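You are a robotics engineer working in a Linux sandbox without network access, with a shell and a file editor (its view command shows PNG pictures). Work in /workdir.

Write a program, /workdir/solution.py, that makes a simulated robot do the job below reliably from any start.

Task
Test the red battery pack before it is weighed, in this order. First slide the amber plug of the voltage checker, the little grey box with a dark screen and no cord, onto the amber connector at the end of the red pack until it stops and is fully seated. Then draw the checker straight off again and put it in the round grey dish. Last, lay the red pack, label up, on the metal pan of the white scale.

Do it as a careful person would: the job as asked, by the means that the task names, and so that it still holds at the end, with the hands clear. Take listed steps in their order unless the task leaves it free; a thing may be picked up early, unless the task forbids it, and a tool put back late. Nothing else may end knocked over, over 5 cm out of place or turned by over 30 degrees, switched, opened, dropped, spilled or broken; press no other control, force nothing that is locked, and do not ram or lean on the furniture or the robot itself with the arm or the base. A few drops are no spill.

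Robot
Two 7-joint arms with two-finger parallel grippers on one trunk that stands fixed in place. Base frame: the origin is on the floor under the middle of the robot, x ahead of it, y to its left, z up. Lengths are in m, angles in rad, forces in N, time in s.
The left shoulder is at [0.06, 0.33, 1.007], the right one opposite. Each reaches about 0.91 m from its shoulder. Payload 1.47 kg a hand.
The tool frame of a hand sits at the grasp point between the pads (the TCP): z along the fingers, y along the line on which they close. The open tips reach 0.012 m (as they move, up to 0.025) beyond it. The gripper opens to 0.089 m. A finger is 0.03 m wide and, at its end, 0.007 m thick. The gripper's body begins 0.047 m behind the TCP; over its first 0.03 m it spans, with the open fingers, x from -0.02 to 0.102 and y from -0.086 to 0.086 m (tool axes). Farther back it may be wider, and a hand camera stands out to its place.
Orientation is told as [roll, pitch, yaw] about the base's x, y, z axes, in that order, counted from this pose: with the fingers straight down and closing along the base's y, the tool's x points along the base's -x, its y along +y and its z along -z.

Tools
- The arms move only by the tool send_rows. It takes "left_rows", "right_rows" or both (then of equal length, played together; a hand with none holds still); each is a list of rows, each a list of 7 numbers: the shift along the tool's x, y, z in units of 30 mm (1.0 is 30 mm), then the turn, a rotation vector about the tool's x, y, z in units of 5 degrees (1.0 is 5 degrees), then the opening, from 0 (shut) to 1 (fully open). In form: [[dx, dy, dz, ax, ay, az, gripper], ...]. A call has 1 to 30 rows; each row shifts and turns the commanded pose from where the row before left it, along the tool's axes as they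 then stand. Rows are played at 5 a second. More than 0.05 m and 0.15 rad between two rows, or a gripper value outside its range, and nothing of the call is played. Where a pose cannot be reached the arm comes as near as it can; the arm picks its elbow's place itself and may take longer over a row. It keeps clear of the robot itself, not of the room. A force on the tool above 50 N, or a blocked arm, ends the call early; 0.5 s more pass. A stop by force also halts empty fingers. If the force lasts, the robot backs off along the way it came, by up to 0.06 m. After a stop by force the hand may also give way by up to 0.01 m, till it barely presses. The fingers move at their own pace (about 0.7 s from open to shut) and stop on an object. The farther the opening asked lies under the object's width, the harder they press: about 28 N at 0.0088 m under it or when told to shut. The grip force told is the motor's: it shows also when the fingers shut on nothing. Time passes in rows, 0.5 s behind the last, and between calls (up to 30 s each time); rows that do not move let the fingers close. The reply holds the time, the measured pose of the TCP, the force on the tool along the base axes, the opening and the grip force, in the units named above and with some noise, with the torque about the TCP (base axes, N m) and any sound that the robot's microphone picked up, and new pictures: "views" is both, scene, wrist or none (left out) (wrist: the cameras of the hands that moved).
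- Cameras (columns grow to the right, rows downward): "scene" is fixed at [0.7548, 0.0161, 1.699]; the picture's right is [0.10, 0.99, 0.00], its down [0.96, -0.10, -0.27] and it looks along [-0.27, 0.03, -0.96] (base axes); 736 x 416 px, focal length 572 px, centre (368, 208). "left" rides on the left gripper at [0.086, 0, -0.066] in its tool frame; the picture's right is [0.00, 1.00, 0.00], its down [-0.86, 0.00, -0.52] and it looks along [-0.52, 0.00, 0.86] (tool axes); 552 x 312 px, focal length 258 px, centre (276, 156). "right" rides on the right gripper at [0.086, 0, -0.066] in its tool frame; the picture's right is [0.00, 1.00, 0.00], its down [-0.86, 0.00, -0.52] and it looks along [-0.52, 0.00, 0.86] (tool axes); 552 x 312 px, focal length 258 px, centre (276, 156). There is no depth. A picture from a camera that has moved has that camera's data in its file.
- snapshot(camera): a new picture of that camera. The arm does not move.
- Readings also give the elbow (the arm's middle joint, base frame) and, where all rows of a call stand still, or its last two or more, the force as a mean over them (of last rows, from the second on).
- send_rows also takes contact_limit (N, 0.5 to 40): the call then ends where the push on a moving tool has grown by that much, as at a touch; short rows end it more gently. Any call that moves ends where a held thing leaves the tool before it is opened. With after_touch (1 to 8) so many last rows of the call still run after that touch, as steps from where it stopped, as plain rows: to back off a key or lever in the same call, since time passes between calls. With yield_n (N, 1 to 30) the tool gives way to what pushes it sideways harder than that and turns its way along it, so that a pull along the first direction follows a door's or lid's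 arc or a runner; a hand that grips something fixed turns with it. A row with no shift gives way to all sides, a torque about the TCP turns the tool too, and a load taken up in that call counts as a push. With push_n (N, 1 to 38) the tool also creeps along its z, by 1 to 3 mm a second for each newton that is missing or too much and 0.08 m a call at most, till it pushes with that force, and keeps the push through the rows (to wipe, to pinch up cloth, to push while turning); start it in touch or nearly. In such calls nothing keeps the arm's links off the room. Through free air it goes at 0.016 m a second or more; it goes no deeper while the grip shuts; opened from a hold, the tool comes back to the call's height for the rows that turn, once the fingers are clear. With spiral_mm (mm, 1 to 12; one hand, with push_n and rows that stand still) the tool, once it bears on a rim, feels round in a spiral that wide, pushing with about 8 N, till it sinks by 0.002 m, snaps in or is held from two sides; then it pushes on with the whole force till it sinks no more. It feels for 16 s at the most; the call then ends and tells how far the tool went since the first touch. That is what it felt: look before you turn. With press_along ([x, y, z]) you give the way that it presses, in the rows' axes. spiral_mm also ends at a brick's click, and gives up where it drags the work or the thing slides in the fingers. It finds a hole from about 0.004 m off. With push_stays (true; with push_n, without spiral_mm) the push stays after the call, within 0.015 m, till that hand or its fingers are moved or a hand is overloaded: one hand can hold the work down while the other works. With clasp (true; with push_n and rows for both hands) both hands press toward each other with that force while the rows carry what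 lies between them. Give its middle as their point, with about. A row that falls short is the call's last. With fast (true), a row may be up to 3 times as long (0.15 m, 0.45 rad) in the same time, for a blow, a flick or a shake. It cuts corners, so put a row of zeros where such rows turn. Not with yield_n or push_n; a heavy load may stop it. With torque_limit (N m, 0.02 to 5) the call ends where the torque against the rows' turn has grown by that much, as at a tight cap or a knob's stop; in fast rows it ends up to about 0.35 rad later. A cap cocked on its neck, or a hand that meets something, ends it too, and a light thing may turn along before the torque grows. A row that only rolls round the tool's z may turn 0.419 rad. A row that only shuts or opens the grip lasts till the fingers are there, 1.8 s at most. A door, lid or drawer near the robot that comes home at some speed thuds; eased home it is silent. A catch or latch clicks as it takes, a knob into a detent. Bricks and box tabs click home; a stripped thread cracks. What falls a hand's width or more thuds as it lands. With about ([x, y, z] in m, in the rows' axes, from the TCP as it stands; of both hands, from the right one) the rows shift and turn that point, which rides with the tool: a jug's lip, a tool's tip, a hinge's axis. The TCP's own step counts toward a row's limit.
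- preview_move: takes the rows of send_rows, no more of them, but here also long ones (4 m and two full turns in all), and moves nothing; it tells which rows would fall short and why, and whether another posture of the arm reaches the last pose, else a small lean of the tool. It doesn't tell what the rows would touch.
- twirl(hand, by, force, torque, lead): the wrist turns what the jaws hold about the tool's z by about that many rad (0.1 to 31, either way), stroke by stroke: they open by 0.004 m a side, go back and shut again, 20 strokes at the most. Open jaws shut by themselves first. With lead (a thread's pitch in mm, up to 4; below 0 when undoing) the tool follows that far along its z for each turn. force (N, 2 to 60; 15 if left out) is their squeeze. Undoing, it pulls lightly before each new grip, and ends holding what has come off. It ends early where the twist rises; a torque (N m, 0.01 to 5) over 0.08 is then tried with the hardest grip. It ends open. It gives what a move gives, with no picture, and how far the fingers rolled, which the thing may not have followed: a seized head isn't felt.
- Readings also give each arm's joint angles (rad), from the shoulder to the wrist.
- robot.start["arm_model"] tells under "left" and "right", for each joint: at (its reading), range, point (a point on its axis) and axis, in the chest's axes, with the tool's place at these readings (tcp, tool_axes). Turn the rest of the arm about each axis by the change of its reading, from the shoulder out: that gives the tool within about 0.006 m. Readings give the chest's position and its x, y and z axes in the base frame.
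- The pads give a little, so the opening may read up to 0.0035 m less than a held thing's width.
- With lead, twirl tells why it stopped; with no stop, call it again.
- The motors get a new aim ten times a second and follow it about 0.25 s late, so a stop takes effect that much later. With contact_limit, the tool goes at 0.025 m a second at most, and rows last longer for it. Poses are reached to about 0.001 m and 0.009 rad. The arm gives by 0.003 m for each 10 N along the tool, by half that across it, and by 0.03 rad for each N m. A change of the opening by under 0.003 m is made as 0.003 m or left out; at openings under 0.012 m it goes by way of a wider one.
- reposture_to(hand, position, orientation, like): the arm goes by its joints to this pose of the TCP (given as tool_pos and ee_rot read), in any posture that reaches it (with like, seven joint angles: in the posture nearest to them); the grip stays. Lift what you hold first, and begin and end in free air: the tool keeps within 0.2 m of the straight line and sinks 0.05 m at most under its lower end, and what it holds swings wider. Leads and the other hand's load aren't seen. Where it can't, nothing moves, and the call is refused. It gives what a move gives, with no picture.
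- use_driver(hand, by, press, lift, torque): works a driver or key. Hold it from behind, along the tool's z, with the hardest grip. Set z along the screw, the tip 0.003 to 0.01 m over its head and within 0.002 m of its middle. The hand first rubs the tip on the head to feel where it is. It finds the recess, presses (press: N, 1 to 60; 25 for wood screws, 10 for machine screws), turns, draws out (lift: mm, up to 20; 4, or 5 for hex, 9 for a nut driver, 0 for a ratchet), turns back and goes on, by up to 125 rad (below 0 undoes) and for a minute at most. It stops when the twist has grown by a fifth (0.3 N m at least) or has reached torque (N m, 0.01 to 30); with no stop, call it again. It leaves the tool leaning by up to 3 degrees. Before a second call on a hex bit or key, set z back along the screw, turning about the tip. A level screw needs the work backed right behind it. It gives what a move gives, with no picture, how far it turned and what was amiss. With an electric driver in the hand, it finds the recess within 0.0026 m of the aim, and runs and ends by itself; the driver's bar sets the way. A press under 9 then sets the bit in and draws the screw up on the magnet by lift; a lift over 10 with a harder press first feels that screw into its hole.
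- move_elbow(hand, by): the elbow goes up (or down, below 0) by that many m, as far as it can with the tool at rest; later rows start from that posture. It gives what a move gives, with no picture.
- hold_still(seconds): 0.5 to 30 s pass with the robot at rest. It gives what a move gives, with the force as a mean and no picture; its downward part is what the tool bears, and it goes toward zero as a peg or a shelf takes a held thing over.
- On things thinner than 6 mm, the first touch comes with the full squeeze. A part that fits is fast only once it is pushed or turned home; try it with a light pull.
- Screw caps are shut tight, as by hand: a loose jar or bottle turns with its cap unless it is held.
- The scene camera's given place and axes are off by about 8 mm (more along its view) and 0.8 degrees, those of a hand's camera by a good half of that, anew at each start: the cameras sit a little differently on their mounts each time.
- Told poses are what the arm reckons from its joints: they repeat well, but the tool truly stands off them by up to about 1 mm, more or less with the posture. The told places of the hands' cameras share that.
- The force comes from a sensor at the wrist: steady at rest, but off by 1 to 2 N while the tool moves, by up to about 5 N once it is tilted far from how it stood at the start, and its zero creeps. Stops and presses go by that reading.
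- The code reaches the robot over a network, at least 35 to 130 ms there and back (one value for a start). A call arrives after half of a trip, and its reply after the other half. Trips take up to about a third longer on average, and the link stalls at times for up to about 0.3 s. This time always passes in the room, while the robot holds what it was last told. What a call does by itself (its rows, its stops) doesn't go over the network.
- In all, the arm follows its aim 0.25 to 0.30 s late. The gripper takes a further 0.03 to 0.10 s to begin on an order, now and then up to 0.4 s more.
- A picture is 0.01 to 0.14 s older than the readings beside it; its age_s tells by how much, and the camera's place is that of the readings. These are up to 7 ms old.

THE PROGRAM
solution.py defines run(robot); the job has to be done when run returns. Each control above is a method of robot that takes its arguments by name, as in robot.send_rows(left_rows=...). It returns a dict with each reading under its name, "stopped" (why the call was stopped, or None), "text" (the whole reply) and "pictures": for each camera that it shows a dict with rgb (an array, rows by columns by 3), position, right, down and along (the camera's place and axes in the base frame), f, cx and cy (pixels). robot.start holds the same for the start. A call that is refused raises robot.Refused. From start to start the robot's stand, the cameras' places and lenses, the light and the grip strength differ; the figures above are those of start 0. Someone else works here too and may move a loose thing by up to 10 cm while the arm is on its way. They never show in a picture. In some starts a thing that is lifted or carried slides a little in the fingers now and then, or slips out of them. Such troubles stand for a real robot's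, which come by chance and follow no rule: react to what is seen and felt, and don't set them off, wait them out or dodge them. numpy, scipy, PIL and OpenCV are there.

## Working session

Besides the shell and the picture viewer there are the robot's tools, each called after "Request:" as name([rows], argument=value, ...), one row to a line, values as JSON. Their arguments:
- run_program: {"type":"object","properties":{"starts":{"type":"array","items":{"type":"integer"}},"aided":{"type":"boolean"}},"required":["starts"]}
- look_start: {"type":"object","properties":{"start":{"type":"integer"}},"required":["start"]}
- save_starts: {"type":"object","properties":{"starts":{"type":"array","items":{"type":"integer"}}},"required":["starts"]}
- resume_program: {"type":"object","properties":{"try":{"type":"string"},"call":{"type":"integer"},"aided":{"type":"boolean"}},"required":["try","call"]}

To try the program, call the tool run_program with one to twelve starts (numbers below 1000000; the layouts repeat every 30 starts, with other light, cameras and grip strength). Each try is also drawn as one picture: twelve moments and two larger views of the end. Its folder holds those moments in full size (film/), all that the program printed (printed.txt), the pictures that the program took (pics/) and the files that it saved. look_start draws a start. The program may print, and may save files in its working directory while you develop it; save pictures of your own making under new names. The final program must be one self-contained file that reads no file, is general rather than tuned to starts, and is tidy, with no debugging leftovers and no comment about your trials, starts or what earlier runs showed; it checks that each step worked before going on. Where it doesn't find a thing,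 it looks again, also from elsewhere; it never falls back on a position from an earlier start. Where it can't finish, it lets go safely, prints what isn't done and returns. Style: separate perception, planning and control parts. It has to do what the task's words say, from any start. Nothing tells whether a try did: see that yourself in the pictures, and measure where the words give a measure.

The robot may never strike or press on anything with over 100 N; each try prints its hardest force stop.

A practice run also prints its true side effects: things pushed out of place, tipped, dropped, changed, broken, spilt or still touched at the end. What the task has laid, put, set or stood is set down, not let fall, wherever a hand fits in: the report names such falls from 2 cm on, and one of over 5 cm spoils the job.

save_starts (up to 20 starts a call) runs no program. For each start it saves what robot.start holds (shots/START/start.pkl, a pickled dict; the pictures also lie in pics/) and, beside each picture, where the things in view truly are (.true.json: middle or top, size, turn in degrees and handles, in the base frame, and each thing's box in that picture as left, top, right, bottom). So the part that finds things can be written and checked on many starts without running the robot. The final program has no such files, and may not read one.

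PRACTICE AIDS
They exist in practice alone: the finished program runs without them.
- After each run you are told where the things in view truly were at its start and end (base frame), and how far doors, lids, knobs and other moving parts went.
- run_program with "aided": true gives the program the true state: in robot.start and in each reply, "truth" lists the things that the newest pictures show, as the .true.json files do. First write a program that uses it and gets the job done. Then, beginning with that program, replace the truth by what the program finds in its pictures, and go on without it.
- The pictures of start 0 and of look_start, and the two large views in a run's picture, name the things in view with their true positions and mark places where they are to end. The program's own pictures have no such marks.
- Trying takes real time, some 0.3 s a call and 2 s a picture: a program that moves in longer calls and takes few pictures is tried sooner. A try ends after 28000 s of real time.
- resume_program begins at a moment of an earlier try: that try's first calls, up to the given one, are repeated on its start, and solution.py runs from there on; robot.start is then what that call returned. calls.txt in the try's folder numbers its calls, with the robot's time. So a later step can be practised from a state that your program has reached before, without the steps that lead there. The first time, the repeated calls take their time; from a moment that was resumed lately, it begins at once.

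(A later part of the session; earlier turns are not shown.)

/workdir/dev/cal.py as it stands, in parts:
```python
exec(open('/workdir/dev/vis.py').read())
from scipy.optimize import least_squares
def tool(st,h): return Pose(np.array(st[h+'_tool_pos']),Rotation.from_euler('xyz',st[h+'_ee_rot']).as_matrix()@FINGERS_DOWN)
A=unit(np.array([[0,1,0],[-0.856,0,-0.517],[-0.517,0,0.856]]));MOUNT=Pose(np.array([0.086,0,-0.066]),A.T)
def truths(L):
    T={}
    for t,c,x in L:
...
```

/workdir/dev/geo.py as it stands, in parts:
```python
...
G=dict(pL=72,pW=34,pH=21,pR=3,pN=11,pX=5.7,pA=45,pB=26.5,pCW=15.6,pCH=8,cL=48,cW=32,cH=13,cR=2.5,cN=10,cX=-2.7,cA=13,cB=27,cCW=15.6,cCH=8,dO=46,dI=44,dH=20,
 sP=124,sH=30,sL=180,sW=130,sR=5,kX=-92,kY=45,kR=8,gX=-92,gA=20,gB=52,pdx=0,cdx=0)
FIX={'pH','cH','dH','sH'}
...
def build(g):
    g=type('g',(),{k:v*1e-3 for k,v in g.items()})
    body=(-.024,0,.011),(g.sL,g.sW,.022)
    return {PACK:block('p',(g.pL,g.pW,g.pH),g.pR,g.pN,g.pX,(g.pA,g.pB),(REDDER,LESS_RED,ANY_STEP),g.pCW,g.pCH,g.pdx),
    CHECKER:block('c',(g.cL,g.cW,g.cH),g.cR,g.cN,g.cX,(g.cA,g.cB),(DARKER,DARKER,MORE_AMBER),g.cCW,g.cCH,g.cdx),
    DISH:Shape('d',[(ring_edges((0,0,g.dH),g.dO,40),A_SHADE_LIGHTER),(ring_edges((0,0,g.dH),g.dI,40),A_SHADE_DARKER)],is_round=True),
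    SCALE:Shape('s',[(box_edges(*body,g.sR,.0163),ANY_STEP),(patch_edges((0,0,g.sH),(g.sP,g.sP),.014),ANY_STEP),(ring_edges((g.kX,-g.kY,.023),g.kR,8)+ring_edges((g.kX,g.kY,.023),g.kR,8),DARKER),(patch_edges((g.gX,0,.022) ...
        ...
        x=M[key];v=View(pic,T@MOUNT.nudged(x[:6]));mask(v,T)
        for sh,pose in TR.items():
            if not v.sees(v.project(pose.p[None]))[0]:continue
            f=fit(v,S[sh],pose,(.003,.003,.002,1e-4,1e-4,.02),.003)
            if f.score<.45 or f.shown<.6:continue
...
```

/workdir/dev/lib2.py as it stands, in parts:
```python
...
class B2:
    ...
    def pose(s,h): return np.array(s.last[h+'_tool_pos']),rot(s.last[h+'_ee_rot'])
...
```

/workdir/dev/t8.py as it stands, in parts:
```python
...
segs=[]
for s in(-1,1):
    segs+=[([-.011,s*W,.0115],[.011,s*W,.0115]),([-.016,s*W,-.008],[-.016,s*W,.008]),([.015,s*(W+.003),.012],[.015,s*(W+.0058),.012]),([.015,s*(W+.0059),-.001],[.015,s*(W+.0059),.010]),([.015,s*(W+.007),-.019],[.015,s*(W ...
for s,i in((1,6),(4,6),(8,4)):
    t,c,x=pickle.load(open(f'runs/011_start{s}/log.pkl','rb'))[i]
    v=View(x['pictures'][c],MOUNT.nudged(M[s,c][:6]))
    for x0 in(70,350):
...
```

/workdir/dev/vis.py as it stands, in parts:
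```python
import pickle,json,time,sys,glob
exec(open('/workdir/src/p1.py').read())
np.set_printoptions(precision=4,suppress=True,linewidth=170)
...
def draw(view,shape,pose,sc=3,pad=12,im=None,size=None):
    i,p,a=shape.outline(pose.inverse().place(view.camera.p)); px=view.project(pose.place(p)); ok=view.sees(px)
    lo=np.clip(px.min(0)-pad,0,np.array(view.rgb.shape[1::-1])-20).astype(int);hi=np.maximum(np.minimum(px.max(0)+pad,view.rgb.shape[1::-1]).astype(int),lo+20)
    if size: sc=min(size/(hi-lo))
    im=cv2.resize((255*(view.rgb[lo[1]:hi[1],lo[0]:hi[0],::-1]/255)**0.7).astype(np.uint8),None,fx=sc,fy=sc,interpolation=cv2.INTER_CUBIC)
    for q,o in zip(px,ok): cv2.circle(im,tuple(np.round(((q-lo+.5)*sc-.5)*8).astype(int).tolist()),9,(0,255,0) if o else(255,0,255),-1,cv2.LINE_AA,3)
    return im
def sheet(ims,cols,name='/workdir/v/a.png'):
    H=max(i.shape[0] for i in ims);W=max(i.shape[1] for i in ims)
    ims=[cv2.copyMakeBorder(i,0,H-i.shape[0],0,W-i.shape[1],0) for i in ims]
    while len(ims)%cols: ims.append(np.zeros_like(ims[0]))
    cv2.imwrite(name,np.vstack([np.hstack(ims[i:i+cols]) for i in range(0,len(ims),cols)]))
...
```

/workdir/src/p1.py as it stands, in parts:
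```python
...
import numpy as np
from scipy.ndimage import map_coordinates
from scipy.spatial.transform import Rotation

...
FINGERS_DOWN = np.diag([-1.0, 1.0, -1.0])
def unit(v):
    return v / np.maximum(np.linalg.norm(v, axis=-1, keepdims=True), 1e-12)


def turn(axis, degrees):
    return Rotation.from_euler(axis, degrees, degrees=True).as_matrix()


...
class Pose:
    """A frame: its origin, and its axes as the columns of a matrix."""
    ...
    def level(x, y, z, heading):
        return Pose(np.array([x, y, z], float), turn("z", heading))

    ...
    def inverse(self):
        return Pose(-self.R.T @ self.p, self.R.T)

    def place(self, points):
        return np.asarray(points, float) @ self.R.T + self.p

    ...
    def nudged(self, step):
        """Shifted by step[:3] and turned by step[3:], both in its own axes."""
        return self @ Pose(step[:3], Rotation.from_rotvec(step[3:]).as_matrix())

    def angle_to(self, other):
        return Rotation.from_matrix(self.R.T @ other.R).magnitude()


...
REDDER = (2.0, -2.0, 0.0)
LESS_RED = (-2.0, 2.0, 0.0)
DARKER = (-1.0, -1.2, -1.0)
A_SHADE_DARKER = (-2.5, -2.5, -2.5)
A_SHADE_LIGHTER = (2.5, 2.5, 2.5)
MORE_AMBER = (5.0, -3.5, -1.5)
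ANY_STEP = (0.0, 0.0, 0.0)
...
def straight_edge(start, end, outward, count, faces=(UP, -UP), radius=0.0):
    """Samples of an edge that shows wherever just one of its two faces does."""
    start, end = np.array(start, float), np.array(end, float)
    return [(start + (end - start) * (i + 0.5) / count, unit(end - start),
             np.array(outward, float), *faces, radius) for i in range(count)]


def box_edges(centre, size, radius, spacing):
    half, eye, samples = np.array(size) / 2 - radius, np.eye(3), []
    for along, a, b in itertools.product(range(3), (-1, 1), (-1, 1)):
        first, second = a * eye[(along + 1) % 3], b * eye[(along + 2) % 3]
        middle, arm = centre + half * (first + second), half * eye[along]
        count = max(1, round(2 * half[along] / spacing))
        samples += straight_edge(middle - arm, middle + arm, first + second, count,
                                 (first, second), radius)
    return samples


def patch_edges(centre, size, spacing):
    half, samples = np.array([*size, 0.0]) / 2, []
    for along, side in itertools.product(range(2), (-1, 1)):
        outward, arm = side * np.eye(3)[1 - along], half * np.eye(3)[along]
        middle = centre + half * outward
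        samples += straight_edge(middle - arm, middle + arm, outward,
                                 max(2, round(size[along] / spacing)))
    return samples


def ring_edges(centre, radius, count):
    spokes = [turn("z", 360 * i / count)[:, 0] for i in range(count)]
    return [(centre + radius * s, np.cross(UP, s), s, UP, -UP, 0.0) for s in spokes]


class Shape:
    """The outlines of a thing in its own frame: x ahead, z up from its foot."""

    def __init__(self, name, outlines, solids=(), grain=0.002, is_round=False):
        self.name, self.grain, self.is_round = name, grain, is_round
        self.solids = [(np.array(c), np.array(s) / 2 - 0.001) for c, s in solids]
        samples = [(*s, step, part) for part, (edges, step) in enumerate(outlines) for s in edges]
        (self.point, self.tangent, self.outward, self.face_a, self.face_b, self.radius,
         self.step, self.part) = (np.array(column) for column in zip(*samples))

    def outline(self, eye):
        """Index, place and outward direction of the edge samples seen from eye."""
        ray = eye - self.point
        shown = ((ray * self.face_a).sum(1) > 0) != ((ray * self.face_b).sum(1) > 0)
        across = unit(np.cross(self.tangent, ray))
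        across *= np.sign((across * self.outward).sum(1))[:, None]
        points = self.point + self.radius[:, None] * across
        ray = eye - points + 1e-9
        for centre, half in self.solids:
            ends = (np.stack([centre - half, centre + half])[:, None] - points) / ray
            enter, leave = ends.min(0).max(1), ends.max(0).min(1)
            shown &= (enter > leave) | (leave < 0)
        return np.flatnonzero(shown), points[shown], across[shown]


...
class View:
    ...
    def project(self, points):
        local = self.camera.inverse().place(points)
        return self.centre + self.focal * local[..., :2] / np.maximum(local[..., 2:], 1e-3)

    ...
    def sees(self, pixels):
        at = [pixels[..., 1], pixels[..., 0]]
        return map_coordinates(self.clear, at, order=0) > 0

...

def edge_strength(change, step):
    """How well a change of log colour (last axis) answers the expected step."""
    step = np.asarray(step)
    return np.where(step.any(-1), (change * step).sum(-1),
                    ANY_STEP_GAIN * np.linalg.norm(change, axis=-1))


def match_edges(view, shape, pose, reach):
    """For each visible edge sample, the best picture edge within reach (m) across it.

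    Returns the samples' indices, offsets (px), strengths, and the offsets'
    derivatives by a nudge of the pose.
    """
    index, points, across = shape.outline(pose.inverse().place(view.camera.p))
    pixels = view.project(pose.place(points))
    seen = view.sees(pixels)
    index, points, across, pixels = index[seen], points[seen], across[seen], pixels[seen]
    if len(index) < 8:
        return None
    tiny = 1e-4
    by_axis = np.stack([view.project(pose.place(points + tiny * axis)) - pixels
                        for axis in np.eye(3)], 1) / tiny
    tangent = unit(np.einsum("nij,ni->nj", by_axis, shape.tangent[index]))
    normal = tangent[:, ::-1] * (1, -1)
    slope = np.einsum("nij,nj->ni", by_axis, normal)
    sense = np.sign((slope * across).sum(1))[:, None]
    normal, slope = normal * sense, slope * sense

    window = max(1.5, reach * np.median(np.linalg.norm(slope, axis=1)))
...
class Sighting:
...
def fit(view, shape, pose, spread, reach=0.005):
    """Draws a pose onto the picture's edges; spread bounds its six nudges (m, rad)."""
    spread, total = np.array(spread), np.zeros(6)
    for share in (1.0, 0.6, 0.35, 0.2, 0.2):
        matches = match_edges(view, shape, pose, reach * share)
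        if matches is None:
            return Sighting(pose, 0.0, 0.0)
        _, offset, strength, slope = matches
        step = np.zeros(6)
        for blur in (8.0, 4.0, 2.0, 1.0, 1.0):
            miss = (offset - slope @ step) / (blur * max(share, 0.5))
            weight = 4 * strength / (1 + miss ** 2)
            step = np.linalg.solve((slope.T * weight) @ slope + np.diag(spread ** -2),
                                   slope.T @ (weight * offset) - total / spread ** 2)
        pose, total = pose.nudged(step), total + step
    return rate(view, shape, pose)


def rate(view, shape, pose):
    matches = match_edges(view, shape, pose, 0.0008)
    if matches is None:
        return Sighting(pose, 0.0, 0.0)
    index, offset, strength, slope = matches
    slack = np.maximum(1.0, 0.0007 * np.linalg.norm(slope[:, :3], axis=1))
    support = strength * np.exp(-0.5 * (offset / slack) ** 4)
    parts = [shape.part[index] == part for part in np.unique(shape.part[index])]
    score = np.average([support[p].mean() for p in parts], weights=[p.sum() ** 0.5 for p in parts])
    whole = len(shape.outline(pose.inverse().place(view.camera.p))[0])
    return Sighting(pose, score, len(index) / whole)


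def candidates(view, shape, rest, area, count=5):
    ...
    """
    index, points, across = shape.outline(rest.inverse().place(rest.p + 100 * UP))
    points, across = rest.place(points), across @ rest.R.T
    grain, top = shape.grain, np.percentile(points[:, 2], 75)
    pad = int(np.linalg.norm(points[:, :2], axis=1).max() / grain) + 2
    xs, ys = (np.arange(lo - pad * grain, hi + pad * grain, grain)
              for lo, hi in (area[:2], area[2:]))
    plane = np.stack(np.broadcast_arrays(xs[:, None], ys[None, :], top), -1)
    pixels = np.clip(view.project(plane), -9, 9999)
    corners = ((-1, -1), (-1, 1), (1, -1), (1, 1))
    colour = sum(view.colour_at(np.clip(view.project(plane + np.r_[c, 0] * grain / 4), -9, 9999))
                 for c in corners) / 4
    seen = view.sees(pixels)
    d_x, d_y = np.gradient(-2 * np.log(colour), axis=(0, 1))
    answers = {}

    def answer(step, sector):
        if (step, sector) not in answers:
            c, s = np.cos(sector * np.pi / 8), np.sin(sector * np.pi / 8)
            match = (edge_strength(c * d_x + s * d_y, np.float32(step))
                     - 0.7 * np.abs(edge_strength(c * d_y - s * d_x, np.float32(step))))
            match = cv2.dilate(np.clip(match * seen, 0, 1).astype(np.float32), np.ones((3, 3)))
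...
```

View /workdir/v/a.png

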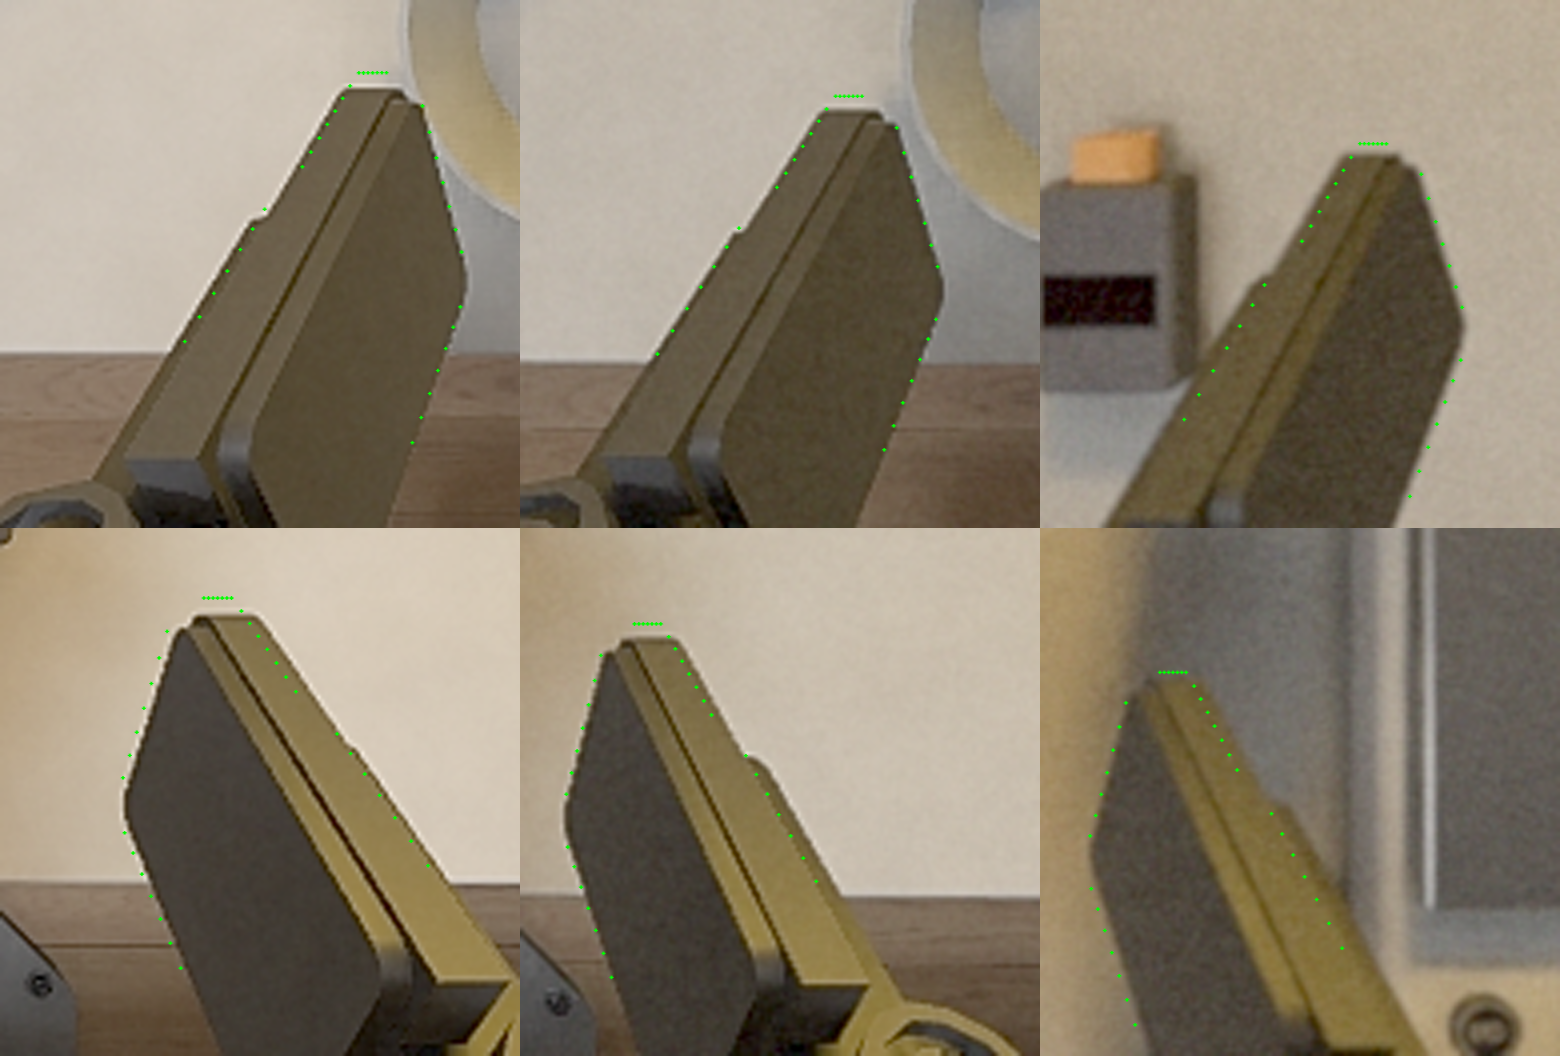

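```bash
cd /workdir; python - <<'E'
s=open('dev/geo.py').read()
s=s.replace("pdx=0,cdx=0)","pdx=0,cdx=0,a0=44.5,z0=11.5,x1=16,z2=10,y3=51,y4=52.2,x2=15)\nFING=Shape('fingers',[(ring_edges((0,0,0),.01,8),DARKER)])")
s=s.replace("    return {PACK:","""    e=[]
    for s in(-1,1):
        e+=straight_edge((-.011,s*g.a0,g.z0),(.011,s*g.a0,g.z0),(0,0,1),8,(UP,-UP))+straight_edge((-g.x1,s*g.a0,-.012),(-g.x1,s*g.a0,.008),(-1,0,0),8)
        e+=straight_edge((g.x2,s*.047,g.z2),(g.x2,s*.0505,g.z2),(0,0,1),4)+straight_edge((g.x2,s*g.y3,-.003),(g.x2,s*g.y3,.008),(0,s,0),6)+straight_edge((g.x2,s*g.y4,-.019),(g.x2,s*g.y4,-.009),(0,s,0),6)
    return {FING:Shape('f',[(e,DARKER)]),PACK:""")
s=s.replace("for sh,pose in TR.items():\n            if not v.sees(v.project(pose.p[None]))[0]:continue","for sh,pose in [*TR.items(),(FING,T)]:\n            if sh is FING: v.clear[3:-3,3:-3]=1\n            elif not v.sees(v.project(pose.p[None]))[0]:continue")
s=s.replace("(.003,.003,.002,1e-4,1e-4,.02),.003)","(.003,.003,.002,1e-4,1e-4,.02) if sh is not FING else (.003,.003,.003,.01,.01,.01),.003)")
open('dev/geo.py','w').write(s)
E
python dev/geo.py 1e-5 1e-5 v;python dev/geo.py .02 .02
```

```text
{'red pack': 0.36, 'scale': 0.43, 'fingers': 0.17, 'checker': 0.33, 'dish': 0.26}
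{'pL': 71.4, 'pW': 33.3, 'pH': 21.0, 'pR': 3.8, 'pN': 11.4, 'pX': 5.6, 'pA': 43.0, 'pB': 24.5, 'pCW': 15.9, 'pCH': 8.0, 'cL': 49.0, 'cW': 32.0, 'cH': 13.0, 'cR': 3.5, 'cN': 9.5, 'cX': -2.0, 'cA': 12.4, 'cB': 26.5, 'cCW': 15.6, 'cCH': 7.6, 'dO': 46.0, 'dI': 43.7, 'dH': 20.0, 'sP': 123.9, 'sH': 30.0, 'sL': 180.0, 'sW': 130.6, 'sR': 4.7, 'kX': -91.7, 'kY': 45.0, 'kR': 8.1, 'gX': -92.0, 'gA': 19.7, 'gB': 50.3, 'pdx': -0.6, 'cdx': -0.1, 'a0': 44.5, 'z0': 11.1, 'x1': 14.5, 'z2': 10.8, 'y3': 52.0, 'y4': 53.0, 'x2': 15.2}
[[  1.   -3.   -0.4   8.9   8.3   2.9  -0.   -0. ]
 [ -1.1  -4.4   8.7  -6.4   8.1   3.3   0.    0. ]
 [ -3.7   2.   -1.1  -4.3   2.7   3.2   0.   -0. ]
 [  2.6   2.6   3.2  -0.7  -6.3  -6.6  -0.   -0. ]
 [  2.3   1.5   2.2  -8.6  -4.7   2.    0.    0. ]
 [  4.5   2.3  -2.7  -5.2   6.    2.2   0.    0. ]
 [  3.5  -0.9  -7.1   1.5   1.1   0.6   0.    0. ]
 [  2.2   0.1  -7.1   9.8   3.3  -1.   -0.   -0. ]
 [ -1.6   3.4  -0.3  -2.2  -5.8  -7.7  -0.   -0. ]
 [  0.9   0.8   2.6  -2.9   7.5  -6.6   0.   -0. ]
 [ -2.   -1.7   8.5   5.2 -10.4   1.   -0.   -0. ]
 [  0.3  -0.9   4.4  -5.5  -9.8  -2.3   0.   -0. ]
 [ -3.   -2.5   2.4  -5.2   4.9  -1.    0.    0. ]
 [ -1.6  -0.4   4.6  -2.6  -4.   -1.8   0.   -0. ]
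 [ -0.5   3.6  -0.6   2.4  -2.2   3.5   0.    0. ]
 [  3.   -5.6  -6.4  -2.3   1.6  -0.3   0.    0. ]] mean [ 0.4 -0.2  0.7 -1.1  0.  -0.5  0.  -0. ] sd [2.4 2.7 4.7 5.2 6.1 3.6 0.  0. ]
{'red pack': 0.36, 'scale': 0.47, 'fingers': 0.17, 'checker': 0.3, 'dish': 0.25}
{'pL': 71.1, 'pW': 33.2, 'pH': 21.0, 'pR': 3.5, 'pN': 11.4, 'pX': 5.5, 'pA': 43.0, 'pB': 24.6, 'pCW': 16.0, 'pCH': 8.0, 'cL': 49.0, 'cW': 32.0, 'cH': 13.0, 'cR': 3.6, 'cN': 9.4, 'cX': -2.0, 'cA': 12.4, 'cB': 26.5, 'cCW': 15.6, 'cCH': 7.6, 'dO': 46.0, 'dI': 43.7, 'dH': 20.0, 'sP': 123.6, 'sH': 30.0, 'sL': 180.0, 'sW': 130.3, 'sR': 4.8, 'kX': -91.6, 'kY': 44.9, 'kR': 8.1, 'gX': -91.9, 'gA': 19.7, 'gB': 50.2, 'pdx': -0.4, 'cdx': -0.1, 'a0': 44.6, 'z0': 11.4, 'x1': 14.7, 'z2': 11.0, 'y3': 52.1, 'y4': 53.1, 'x2': 15.2}
 mean [ 0.4 -0.4  0.5 -2.1  0.  -0.5  3.8 -3.7] sd [2.4 2.7 4.9 5.2 6.1 3.7 4.7 2.8]
```

```bash
cd /workdir; cat > dev/t9.py <<'E'
__name__='x';exec(open('/workdir/dev/cal.py').read())
st=pickle.load(open('shots/0/start.pkl','rb'));print(st['arm_model']['left']['range'])
for r,n in(('008_start3',19),('010_start3',8)):
  L=pickle.load(open(f'runs/{r}/log.pkl','rb'))
  for t,c,x in L[:n]:
    if c!='left':continue
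    s=x['state'];o=t
    for h in('left','right'):
        T=tool(s,h);o+=f" | {T.p*1e3} {np.round(Rotation.from_matrix(T.R@FINGERS_DOWN).as_euler('ZYX',degrees=True),1)} F{s[h+'_contact_force']}"
    print(o,[e['foot_top_z'] for e in x['truth'][:2]])
ims=[cv2.resize(L[i][2]['pictures']['left']['rgb'][60:312,150:400,::-1],None,fx=2,fy=2) for i in(0,2,3)]
sheet(ims,3)
E
python dev/t9.py
```

```text
[[-3.05433, 3.05433], [-2.02458, 2.05949], [-3.05433, 3.05433], [-0.05236, 3.15905], [-3.05433, 3.05433], [-1.65806, 3.10669], [-3.05433, 3.05433]]
 | [620.6  70.2 781.9] [-90.1 -11.7   0. ] F[-1.7, 3.6, -0.7] | [620.4 -24.4 778.4] [ 89.8 -11.8   0. ] F[1.7, -3.5, 0.5] [[0.75, 0.771], [0.754, 0.768]]
 | [621.   68.7 782.3] [-90.  -11.5   0. ] F[-1.5, 5.5, -1.3] | [621.  -25.9 778.3] [ 89.8 -11.7   0. ] F[1.4, -5.4, 0.9] [[0.75, 0.771], [0.754, 0.768]]
 | [621.5  67.  782.2] [-89.9 -11.4  -0. ] F[-1.6, 7.5, -0.9] | [621.8 -27.8 778.4] [ 89.7 -11.6  -0. ] F[1.4, -7.2, 1.1] [[0.75, 0.771], [0.754, 0.768]]
 | [622.1  65.1 782.2] [-89.7 -11.3  -0. ] F[-1.1, 9.7, -0.1] | [621.7 -29.3 778.6] [ 89.6 -11.5   0. ] F[1.3, -9.1, 1.7] [[0.75, 0.771], [0.754, 0.768]]
 | [622.8  62.7 781.9] [-89.6 -11.1   0. ] F[-1.3, 12.0, 0.1] | [622.7 -31.3 778.5] [ 89.4 -11.4   0. ] F[1.4, -11.2, 2.2] [[0.75, 0.771], [0.754, 0.768]]
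 | [623.4  60.7 781.8] [-89.5 -10.9  -0. ] F[-1.0, 14.3, 0.5] | [623.  -32.9 778.4] [ 89.3 -11.3   0. ] F[1.1, -13.2, 2.8] [[0.75, 0.772], [0.754, 0.768]]
 | [623.9  58.  781.9] [-89.8 -11.2   0. ] F[-1.2, 16.3, 0.5] | [623.9 -35.3 778.4] [ 89.5 -11.4   0. ] F[1.8, -16.0, 2.5] [[0.75, 0.771], [0.754, 0.768]]
 | [624.   57.4 781.9] [-89.8 -11.1   0. ] F[-1.9, 18.0, 0.7] | [624.  -36.  778.2] [ 89.5 -11.4   0. ] F[1.6, -16.6, 2.6] [[0.75, 0.771], [0.754, 0.768]]
 | [619.2  72.9 782.1] [-90.2 -11.6   0. ] F[-2.1, -2.3, -1.4] | [619.4 -20.6 778.5] [ 89.7 -11.6   0. ] F[2.5, 2.3, 0.2] [[0.75, 0.771], [0.754, 0.768]]
0 0 | [619.4  85.  781.7] [-90.  -11.9   0.1] F[0.0, 0.0, -0.4] | [619.8 -22.6 778.3] [ 90.  -11.8   0.1] F[0.0, -0.4, 0.2] [[0.75, 0.771], [0.754, 0.767]]
t 0 0 | [620.   70.  781.7] [-89.9 -11.7   0.1] F[-0.2, 1.0, -0.6] | [620.5 -24.7 778.4] [ 90.  -11.8   0.1] F[0.0, -1.1, 0.4] [[0.75, 0.771], [0.754, 0.767]]
s 0 0 | [622.5  58.4 781.9] [-89.9 -11.6   0.2] F[0.1, 1.2, -0.7] | [623.2 -35.2 778.4] [ 90.  -11.7   0.1] F[-0.4, -1.4, 0.4] [[0.75, 0.771], [0.754, 0.767]]
1 0 | [623.6  72.5 781.9] [-89.8 -11.7  -0.2] F[0.2, 0.0, -0.4] | [623.5 -35.4 778.3] [ 89.7 -11.5   0.1] F[-0.1, -0.1, 0.0] [[0.75, 0.771], [0.754, 0.768]]
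t 1 0 | [624.3  56.8 781.6] [-89.9 -11.9   0.1] F[-0.1, 0.8, -0.6] | [624.4 -38.  778.2] [ 89.7 -11.4   0.1] F[0.1, -1.2, 0.2] [[0.75, 0.771], [0.754, 0.767]]
s 1 0 | [628.   43.4 782.1] [-89.7 -11.2   0.2] F[-0.4, 1.5, -0.9] | [628.1 -49.9 778.5] [ 89.5 -11.2   0. ] F[0.6, -1.4, 0.3] [[0.75, 0.771], [0.754, 0.768]]
```

View /workdir/v/a.png

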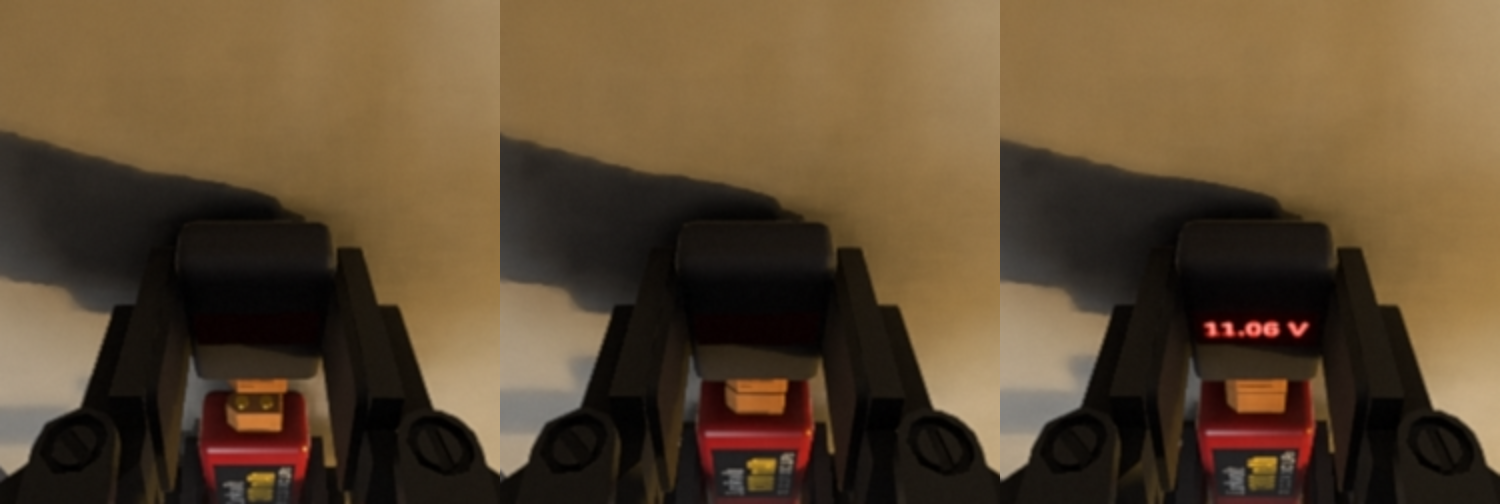

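```bash
cd /workdir; cp src/p1.py src/p1_old.py; python - <<'E'
s=open('src/p1.py').read()
s='''"""Tests the red pack with the voltage checker, stows the checker and lays the pack on the scale.

Lengths are in m, forces in N, and headings, yaws and tilts in degrees.
"""
'''+s
s=s.replace('''        return Rotation.from_matrix(self.R.T @ other.R).magnitude()
''','''        return np.degrees(Rotation.from_matrix(self.R.T @ other.R).magnitude())

    def is_near(self, other, distance, angle):
        return np.linalg.norm(self.p - other.p) < distance and self.angle_to(other) < angle


def offset(x=0.0, y=0.0, z=0.0):
    return Pose.level(x, y, z, 0.0)


@dataclass
class Box:
    pose: Pose
    size: tuple

    def carried_by(self, frame):
        return Box(frame @ self.pose, self.size)

    def hides(self, points, eye, shrink=0.0):
        local, half = self.pose.inverse(), np.array(self.size) / 2 - shrink
        points = local.place(points)
        ray = local.place(eye) - points + 1e-9
        low, high = (-half - points) / ray, (half - points) / ray
        enter, leave = np.minimum(low, high).max(-1), np.maximum(low, high).min(-1)
        return (enter < leave) & (leave > 0) & (enter < 1)

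    def gap_to(self, points):
        """Distance of the points from the box as seen from above."""
        local = self.pose.inverse().place(points)[..., :2]
        return np.linalg.norm(np.maximum(np.abs(local) - np.array(self.size[:2]) / 2, 0), axis=-1)


def tool_axes(yaw, tilt, roll=0.0):
    """At yaw 0 the hand's camera is on the robot's side; tilt leans the hand toward its camera."""
    return turn("ZYX", [yaw, -tilt, roll]) @ FINGERS_DOWN


def tool_angles(axes):
    """Yaw, tilt and roll; the yaw runs from 0 to 360, as the wrist cannot pass yaw 0."""
    yaw, pitch, roll = Rotation.from_matrix(axes @ FINGERS_DOWN).as_euler("ZYX", degrees=True)
    return np.array([yaw % 360, -pitch, roll])


def finger_reach(opening):
    """How far the fingertips stand out beyond the TCP."""
    return np.interp(opening, (0.0, 0.027, 0.036, 0.045, 0.053, 0.071, 0.089),
                     (0.025, 0.0255, 0.0249, 0.0239, 0.0226, 0.0185, 0.0128))


def hand_boxes(opening):
    """Fingers, their links and the gripper's body in the tool frame, a little oversize."""
    tip, boxes = finger_reach(opening), [Box(offset(0.02, 0, -0.13), (0.08, 0.17, 0.16))]
    for side in (-1, 1):
        boxes += [Box(offset(0, side * (opening / 2 + 0.004), tip - 0.02), (0.033, 0.012, 0.041)),
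                  Box(offset(0, side * (opening / 2 + 0.018), tip - 0.055), (0.036, 0.04, 0.04))]
    return boxes
''')
a=s.index("def box_edges");b=s.index("def patch_edges")
s=s[:a]+'''def box_edges(box, radius, spacing):
    half, eye, samples = np.array(box.size) / 2 - radius, np.eye(3), []
    for along, a, b in itertools.product(range(3), (-1, 1), (-1, 1)):
        first, second = a * eye[(along + 1) % 3], b * eye[(along + 2) % 3]
        middle, arm = box.pose.p + half * (first + second), half * eye[along]
        count = max(1, round(2 * half[along] / spacing))
        samples += straight_edge(middle - arm, middle + arm, first + second, count,
                                 (first, second), radius)
    return samples


'''+s[b:]
a=s.index("class Shape:");b=s.index("def edge_strength")
s=s[:a]+'''def open_finger_edges():
    samples = []
    for side in (-1, 1):
        for start, end, outward, count in (
                ((-0.011, 0.0445, 0.0111), (0.011, 0.0445, 0.0111), (0, 0, 1), 8),
                ((-0.0145, 0.0445, -0.012), (-0.0145, 0.0445, 0.008), (-1, 0, 0), 8),
                ((0.0152, 0.047, 0.0108), (0.0152, 0.0505, 0.0108), (0, 0, 1), 4),
                ((0.0152, 0.052, -0.003), (0.0152, 0.052, 0.008), (0, 1, 0), 6),
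                ((0.0152, 0.053, -0.019), (0.0152, 0.053, -0.009), (0, 1, 0), 6)):
            samples += straight_edge(*(np.array([start, end, outward]) * (1, side, 1)), count)
    return samples


class Shape:
    """The outlines of a thing in its own frame: x ahead, z up from its foot."""

    def __init__(self, name, outlines, bounds=None, solids=(), grain=0.002, is_round=False):
        self.name, self.bounds, self.solids = name, bounds, solids
        self.grain, self.is_round = grain, is_round
        samples = [(*s, step, part) for part, (edges, step) in enumerate(outlines) for s in edges]
        (self.point, self.tangent, self.outward, self.face_a, self.face_b, self.radius,
         self.step, self.part) = (np.array(column) for column in zip(*samples))

    def outline(self, eye):
        """Index, place and outward direction of the edge samples seen from eye."""
        ray = eye - self.point
        shown = ((ray * self.face_a).sum(1) > 0) != ((ray * self.face_b).sum(1) > 0)
        across = unit(np.cross(self.tangent, ray))
        across *= np.sign((across * self.outward).sum(1))[:, None]
        points = self.point + self.radius[:, None] * across
        for solid in self.solids:
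            shown &= ~solid.hides(points, eye, shrink=0.0012)
        return np.flatnonzero(shown), points[shown], across[shown]


class Block(Shape):
    """A rounded box with a dark patch on top and an amber connector at its +x end."""

    def __init__(self, name, size, radius, nose, patch_x, patch_size, steps):
        self.length, self.width, self.height = size
        self.nose = self.length / 2 + nose
        self.patch = Box(offset(patch_x, 0, self.height), (*patch_size, 0.0))
        body = Box(offset(z=self.height / 2), size)
        connector = Box(offset(self.nose - nose / 2, 0, self.height / 2), (nose, 0.0157, 0.008))
        edges = (box_edges(body, radius, 0.004), patch_edges(self.patch.pose.p, patch_size, 0.004),
                 box_edges(connector, 0.0005, 0.003))
        bounds = Box(offset(nose / 2, 0, self.height / 2), np.add(size, (nose, 0, 0)))
        super().__init__(name, zip(edges, steps), bounds, (body, connector))


PACK = Block("red pack", (0.072, 0.0337, 0.021), 0.004, 0.011, 0.0056, (0.0432, 0.0246),
             (REDDER, LESS_RED, ANY_STEP))
CHECKER = Block("checker", (0.0485, 0.032, 0.013), 0.003, 0.010, -0.002, (0.0124, 0.0266),
                (DARKER, DARKER, MORE_AMBER))

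DISH_RADIUS, DISH_HEIGHT, DISH_FLOOR = 0.046, 0.020, 0.005
DISH = Shape("dish", [(ring_edges((0, 0, DISH_HEIGHT), DISH_RADIUS, 40), A_SHADE_LIGHTER),
                      (ring_edges((0, 0, DISH_HEIGHT), DISH_RADIUS - 0.0022, 40), A_SHADE_DARKER)],
             Box(offset(z=DISH_HEIGHT / 2), (2 * DISH_RADIUS, 2 * DISH_RADIUS, DISH_HEIGHT)),
             is_round=True)

# The scale's frame lies under the middle of its pan; its keys are toward -x.
PAN_SIZE, PAN_HEIGHT = 0.124, 0.030
PAN = Box(offset(z=PAN_HEIGHT - 0.002), (PAN_SIZE, PAN_SIZE, 0.004))
SCALE_BODY = Box(offset(-0.024, 0, 0.011), (0.180, 0.130, 0.022))
SCALE = Shape("scale", [
    (box_edges(SCALE_BODY, 0.005, 0.016), ANY_STEP),
    (patch_edges((0, 0, PAN_HEIGHT), (PAN_SIZE, PAN_SIZE), 0.014), ANY_STEP),
    (ring_edges((-0.092, -0.045, 0.023), 0.008, 8)
     + ring_edges((-0.092, 0.045, 0.023), 0.008, 8), DARKER),
    (patch_edges((-0.092, 0, 0.022), (0.020, 0.050), 0.010), ANY_STEP),
], Box(offset(-0.024, 0, PAN_HEIGHT / 2), (0.180, 0.130, PAN_HEIGHT)), (SCALE_BODY, PAN), 0.003)

OPEN_FINGERS = Shape("fingers", [(open_finger_edges(), DARKER)])


# =============================================================================
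# Perception: finding the models in pictures
# =============================================================================

def told_camera(picture):
    axes = np.array([picture[k] for k in ("right", "down", "along")], float).T
    return Pose(np.array(picture["position"], float), Rotation.from_matrix(axes).as_matrix())


class View:
    """A picture, its camera (axes: right, down, along) and the boxes that stand in its way."""

    def __init__(self, picture, camera, obstacles=()):
        self.camera, self.obstacles = camera, obstacles
        self.focal = picture["f"]
        self.centre = np.array([picture["cx"], picture["cy"]]) - 0.5
        self.rgb = np.asarray(picture["rgb"], np.float32)
        self.colour = cv2.GaussianBlur(self.rgb, (0, 0), 0.7) + 12.0

    def project(self, points):
        local = self.camera.inverse().place(points)
        return self.centre + self.focal * local[..., :2] / np.maximum(local[..., 2:], 1e-4)

    def sees(self, points):
        pixels = self.project(points)
        seen = ((pixels > 2) & (pixels < np.array(self.rgb.shape[1::-1]) - 3)).all(-1)
        for box in self.obstacles:
            seen[seen] = ~box.hides(points[seen], self.camera.p)
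        return seen

    def colour_at(self, pixels):
        maps = np.clip(pixels, -9, 9999).astype(np.float32)
        return cv2.remap(self.colour, maps, None, cv2.INTER_LINEAR,
                         borderMode=cv2.BORDER_REPLICATE)


'''+s[b:]
s=s.replace('''    pixels = view.project(pose.place(points))
    seen = view.sees(pixels)
    index, points, across, pixels = index[seen], points[seen], across[seen], pixels[seen]
    if len(index) < 8:
        return None
    tiny = 1e-4
''','''    seen = view.sees(pose.place(points))
    index, points, across = index[seen], points[seen], across[seen]
    if len(index) < 8:
        return None
    pixels, tiny = view.project(pose.place(points)), 1e-4
''')
s=s.replace('''    pixels = np.clip(view.project(plane), -9, 9999)
    corners = ((-1, -1), (-1, 1), (1, -1), (1, 1))
    colour = sum(view.colour_at(np.clip(view.project(plane + np.r_[c, 0] * grain / 4), -9, 9999))
                 for c in corners) / 4
    seen = view.sees(pixels)
''','''    colour = sum(view.colour_at(view.project(plane + np.r_[corner, 0] * grain / 4))
                 for corner in itertools.product((-1, 1), repeat=2)) / 4
    seen = view.sees(plane)
''')
s=s.replace("from scipy.ndimage import map_coordinates\n","")
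s=s.replace("_, offset, strength, slope = matches","_, shift, strength, slope = matches").replace("(offset - slope @ step)","(shift - slope @ step)").replace("(weight * offset)","(weight * shift)")
s=s.replace("index, offset, strength, slope = matches","index, shift, strength, slope = matches").replace("(offset / slack)","(shift / slack)")
s+='''

def camera_mount(picture, told):
    """Where a hand's camera sits in the tool frame, judged by the open fingers in its picture."""
    view, spread = View(picture, told), (0.01, 0.01, 0.01, 0.004, 0.004, 0.004)
    guesses = itertools.product((-0.004, 0, 0.004), (-0.004, 0, 0.004), (-0.008, 0, 0.008))
    best = max((fit(view, OPEN_FINGERS, offset(*told.R @ guess), spread) for guess in guesses),
               key=lambda s: s.score * s.shown)
    best = fit(view, OPEN_FINGERS, best.pose, spread, reach=0.002)
    return Sighting(best.pose.inverse() @ told, best.score, best.shown)


def screen_glow(view, checker):
    """Share of the checker's screen that glows red."""
    grid = np.mgrid[-0.5:0.5:16j, -0.5:0.5:40j, 0:0:1j].reshape(3, -1).T * CHECKER.patch.size
    red, green, _ = view.colour_at(view.project((checker @ CHECKER.patch.pose).place(grid))[None]).T
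    return np.mean((red > 110) & (red > 1.5 * green))
'''
open('src/p1.py','w').write(s)
v=open('dev/vis.py').read().replace("ok=view.sees(px)","ok=view.sees(pose.place(p))")
v+='''
def tool(st,h): return Pose(np.array(st[h+'_tool_pos']),Rotation.from_euler('xyz',st[h+'_ee_rot']).as_matrix()@FINGERS_DOWN)
MOUNT=Pose(np.array([0.086,0,-0.066]),Rotation.from_matrix(np.array([[0,1,0],[-0.856,0,-0.517],[-0.517,0,0.856]]).T).as_matrix())
'''
open('dev/vis.py','w').write(v)
E
cat > dev/t10.py <<'E'
exec(open('/workdir/dev/vis.py').read())
M=pickle.load(open('dev/mounts2.pkl','rb'));E=[]
for s in (0,1,2,4,5,6,7,8):
    L=pickle.load(open(f'runs/011_start{s}/log.pkl','rb'));o=str(s)
    for t,c,x in [L[i] for i in(0,3,4,6,7)]:
        t0=time.time();m=camera_mount(x['pictures'][c],MOUNT);tr=MOUNT.nudged(M[s,c][:6])
        d=(m.pose@tr.inverse()).place([[0,0,.025],[0,0,.065]])-[[0,0,.025],[0,0,.065]]
        o+=f' | {m.score:.2f} {m.shown:.2f} {np.round(d[1]*1e3,1)}'
        if t!='park':E.append(d)
    print(o,round(time.time()-t0,2))
print(np.array(E).std(0)*1e3,np.array(E).mean(0)*1e3)
E
python dev/t10.py
```

```text
0 | 0.43 0.97 [ 8.5 -0.3 -9.4] | 0.94 0.91 [-0.1 -0.2  0.1] | 0.89 0.91 [ 0.2 -0.2  0.1] | 0.96 0.95 [ 0.1  0.1 -0.5] | 0.88 0.95 [ 0.1  0.3 -0.6] 0.1
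1 | 0.45 1.00 [ 4.4 -1.2 -3.1] | 0.98 1.00 [-0.4  0.1 -0.3] | 0.86 1.00 [-0.2  0.1 -0.3] | 0.98 1.00 [-0.1 -0.3  0.2] | 0.94 1.00 [ 0.  -0.2  0.2] 0.1
2 | 0.40 1.00 [ 7.7 -2.5 -7.5] | 0.98 1.00 [-0.1  0.2  0.6] | 0.85 1.00 [-0.   0.1  0.6] | 0.97 1.00 [-0.6  0.2  1.1] | 0.90 1.00 [-0.5  0.3  1.1] 0.1
4 | 0.46 1.00 [ 4.4 -2.4 -5.7] | 0.98 1.00 [-0.3  0.2 -0.1] | 0.83 1.00 [-0.4  0.2 -0.1] | 1.00 1.00 [-0.4  0.   0.8] | 0.92 1.00 [-0.3  0.2  0.8] 0.1
5 | 0.47 1.00 [ 4.4 -1.6 -2.9] | 0.97 1.00 [-0.5 -0.2  0.3] | 0.87 1.00 [-0.2 -0.1  0.3] | 1.00 1.00 [-0.4  0.   0.1] | 0.90 1.00 [-0.4  0.2  0. ] 0.1
6 | 0.47 1.00 [ 4.5 -2.4 -4.1] | 0.97 0.97 [-0.3  0.1  0.2] | 0.90 0.97 [-0.1  0.1  0.2] | 0.94 0.91 [ 0.   0.3 -0.7] | 0.93 0.91 [-0.3  0.2 -0.7] 0.12
7 | 0.47 0.94 [ 6.9 -0.7 -0.6] | 0.95 0.97 [-0.4 -0.   0.2] | 0.83 0.97 [-0.2  0.1  0.3] | 0.92 0.97 [ 0.2 -0.3  0.3] | 0.90 0.97 [ 0.1 -0.1  0.3] 0.1
8 | 0.45 0.98 [ 5.  -1.2 -2.5] | 0.95 0.98 [0.3 0.1 0.3] | 0.83 0.98 [0.1 0.1 0.3] | 1.00 1.00 [-0.9 -0.1  0.6] | 0.91 1.00 [-0.9  0.1  0.6] 0.11
[[0.2133 0.0432 0.4437]
 [0.2957 0.1726 0.4437]] [[-0.2385  0.0122  0.1962]
 [-0.2164  0.0592  0.1954]]
```

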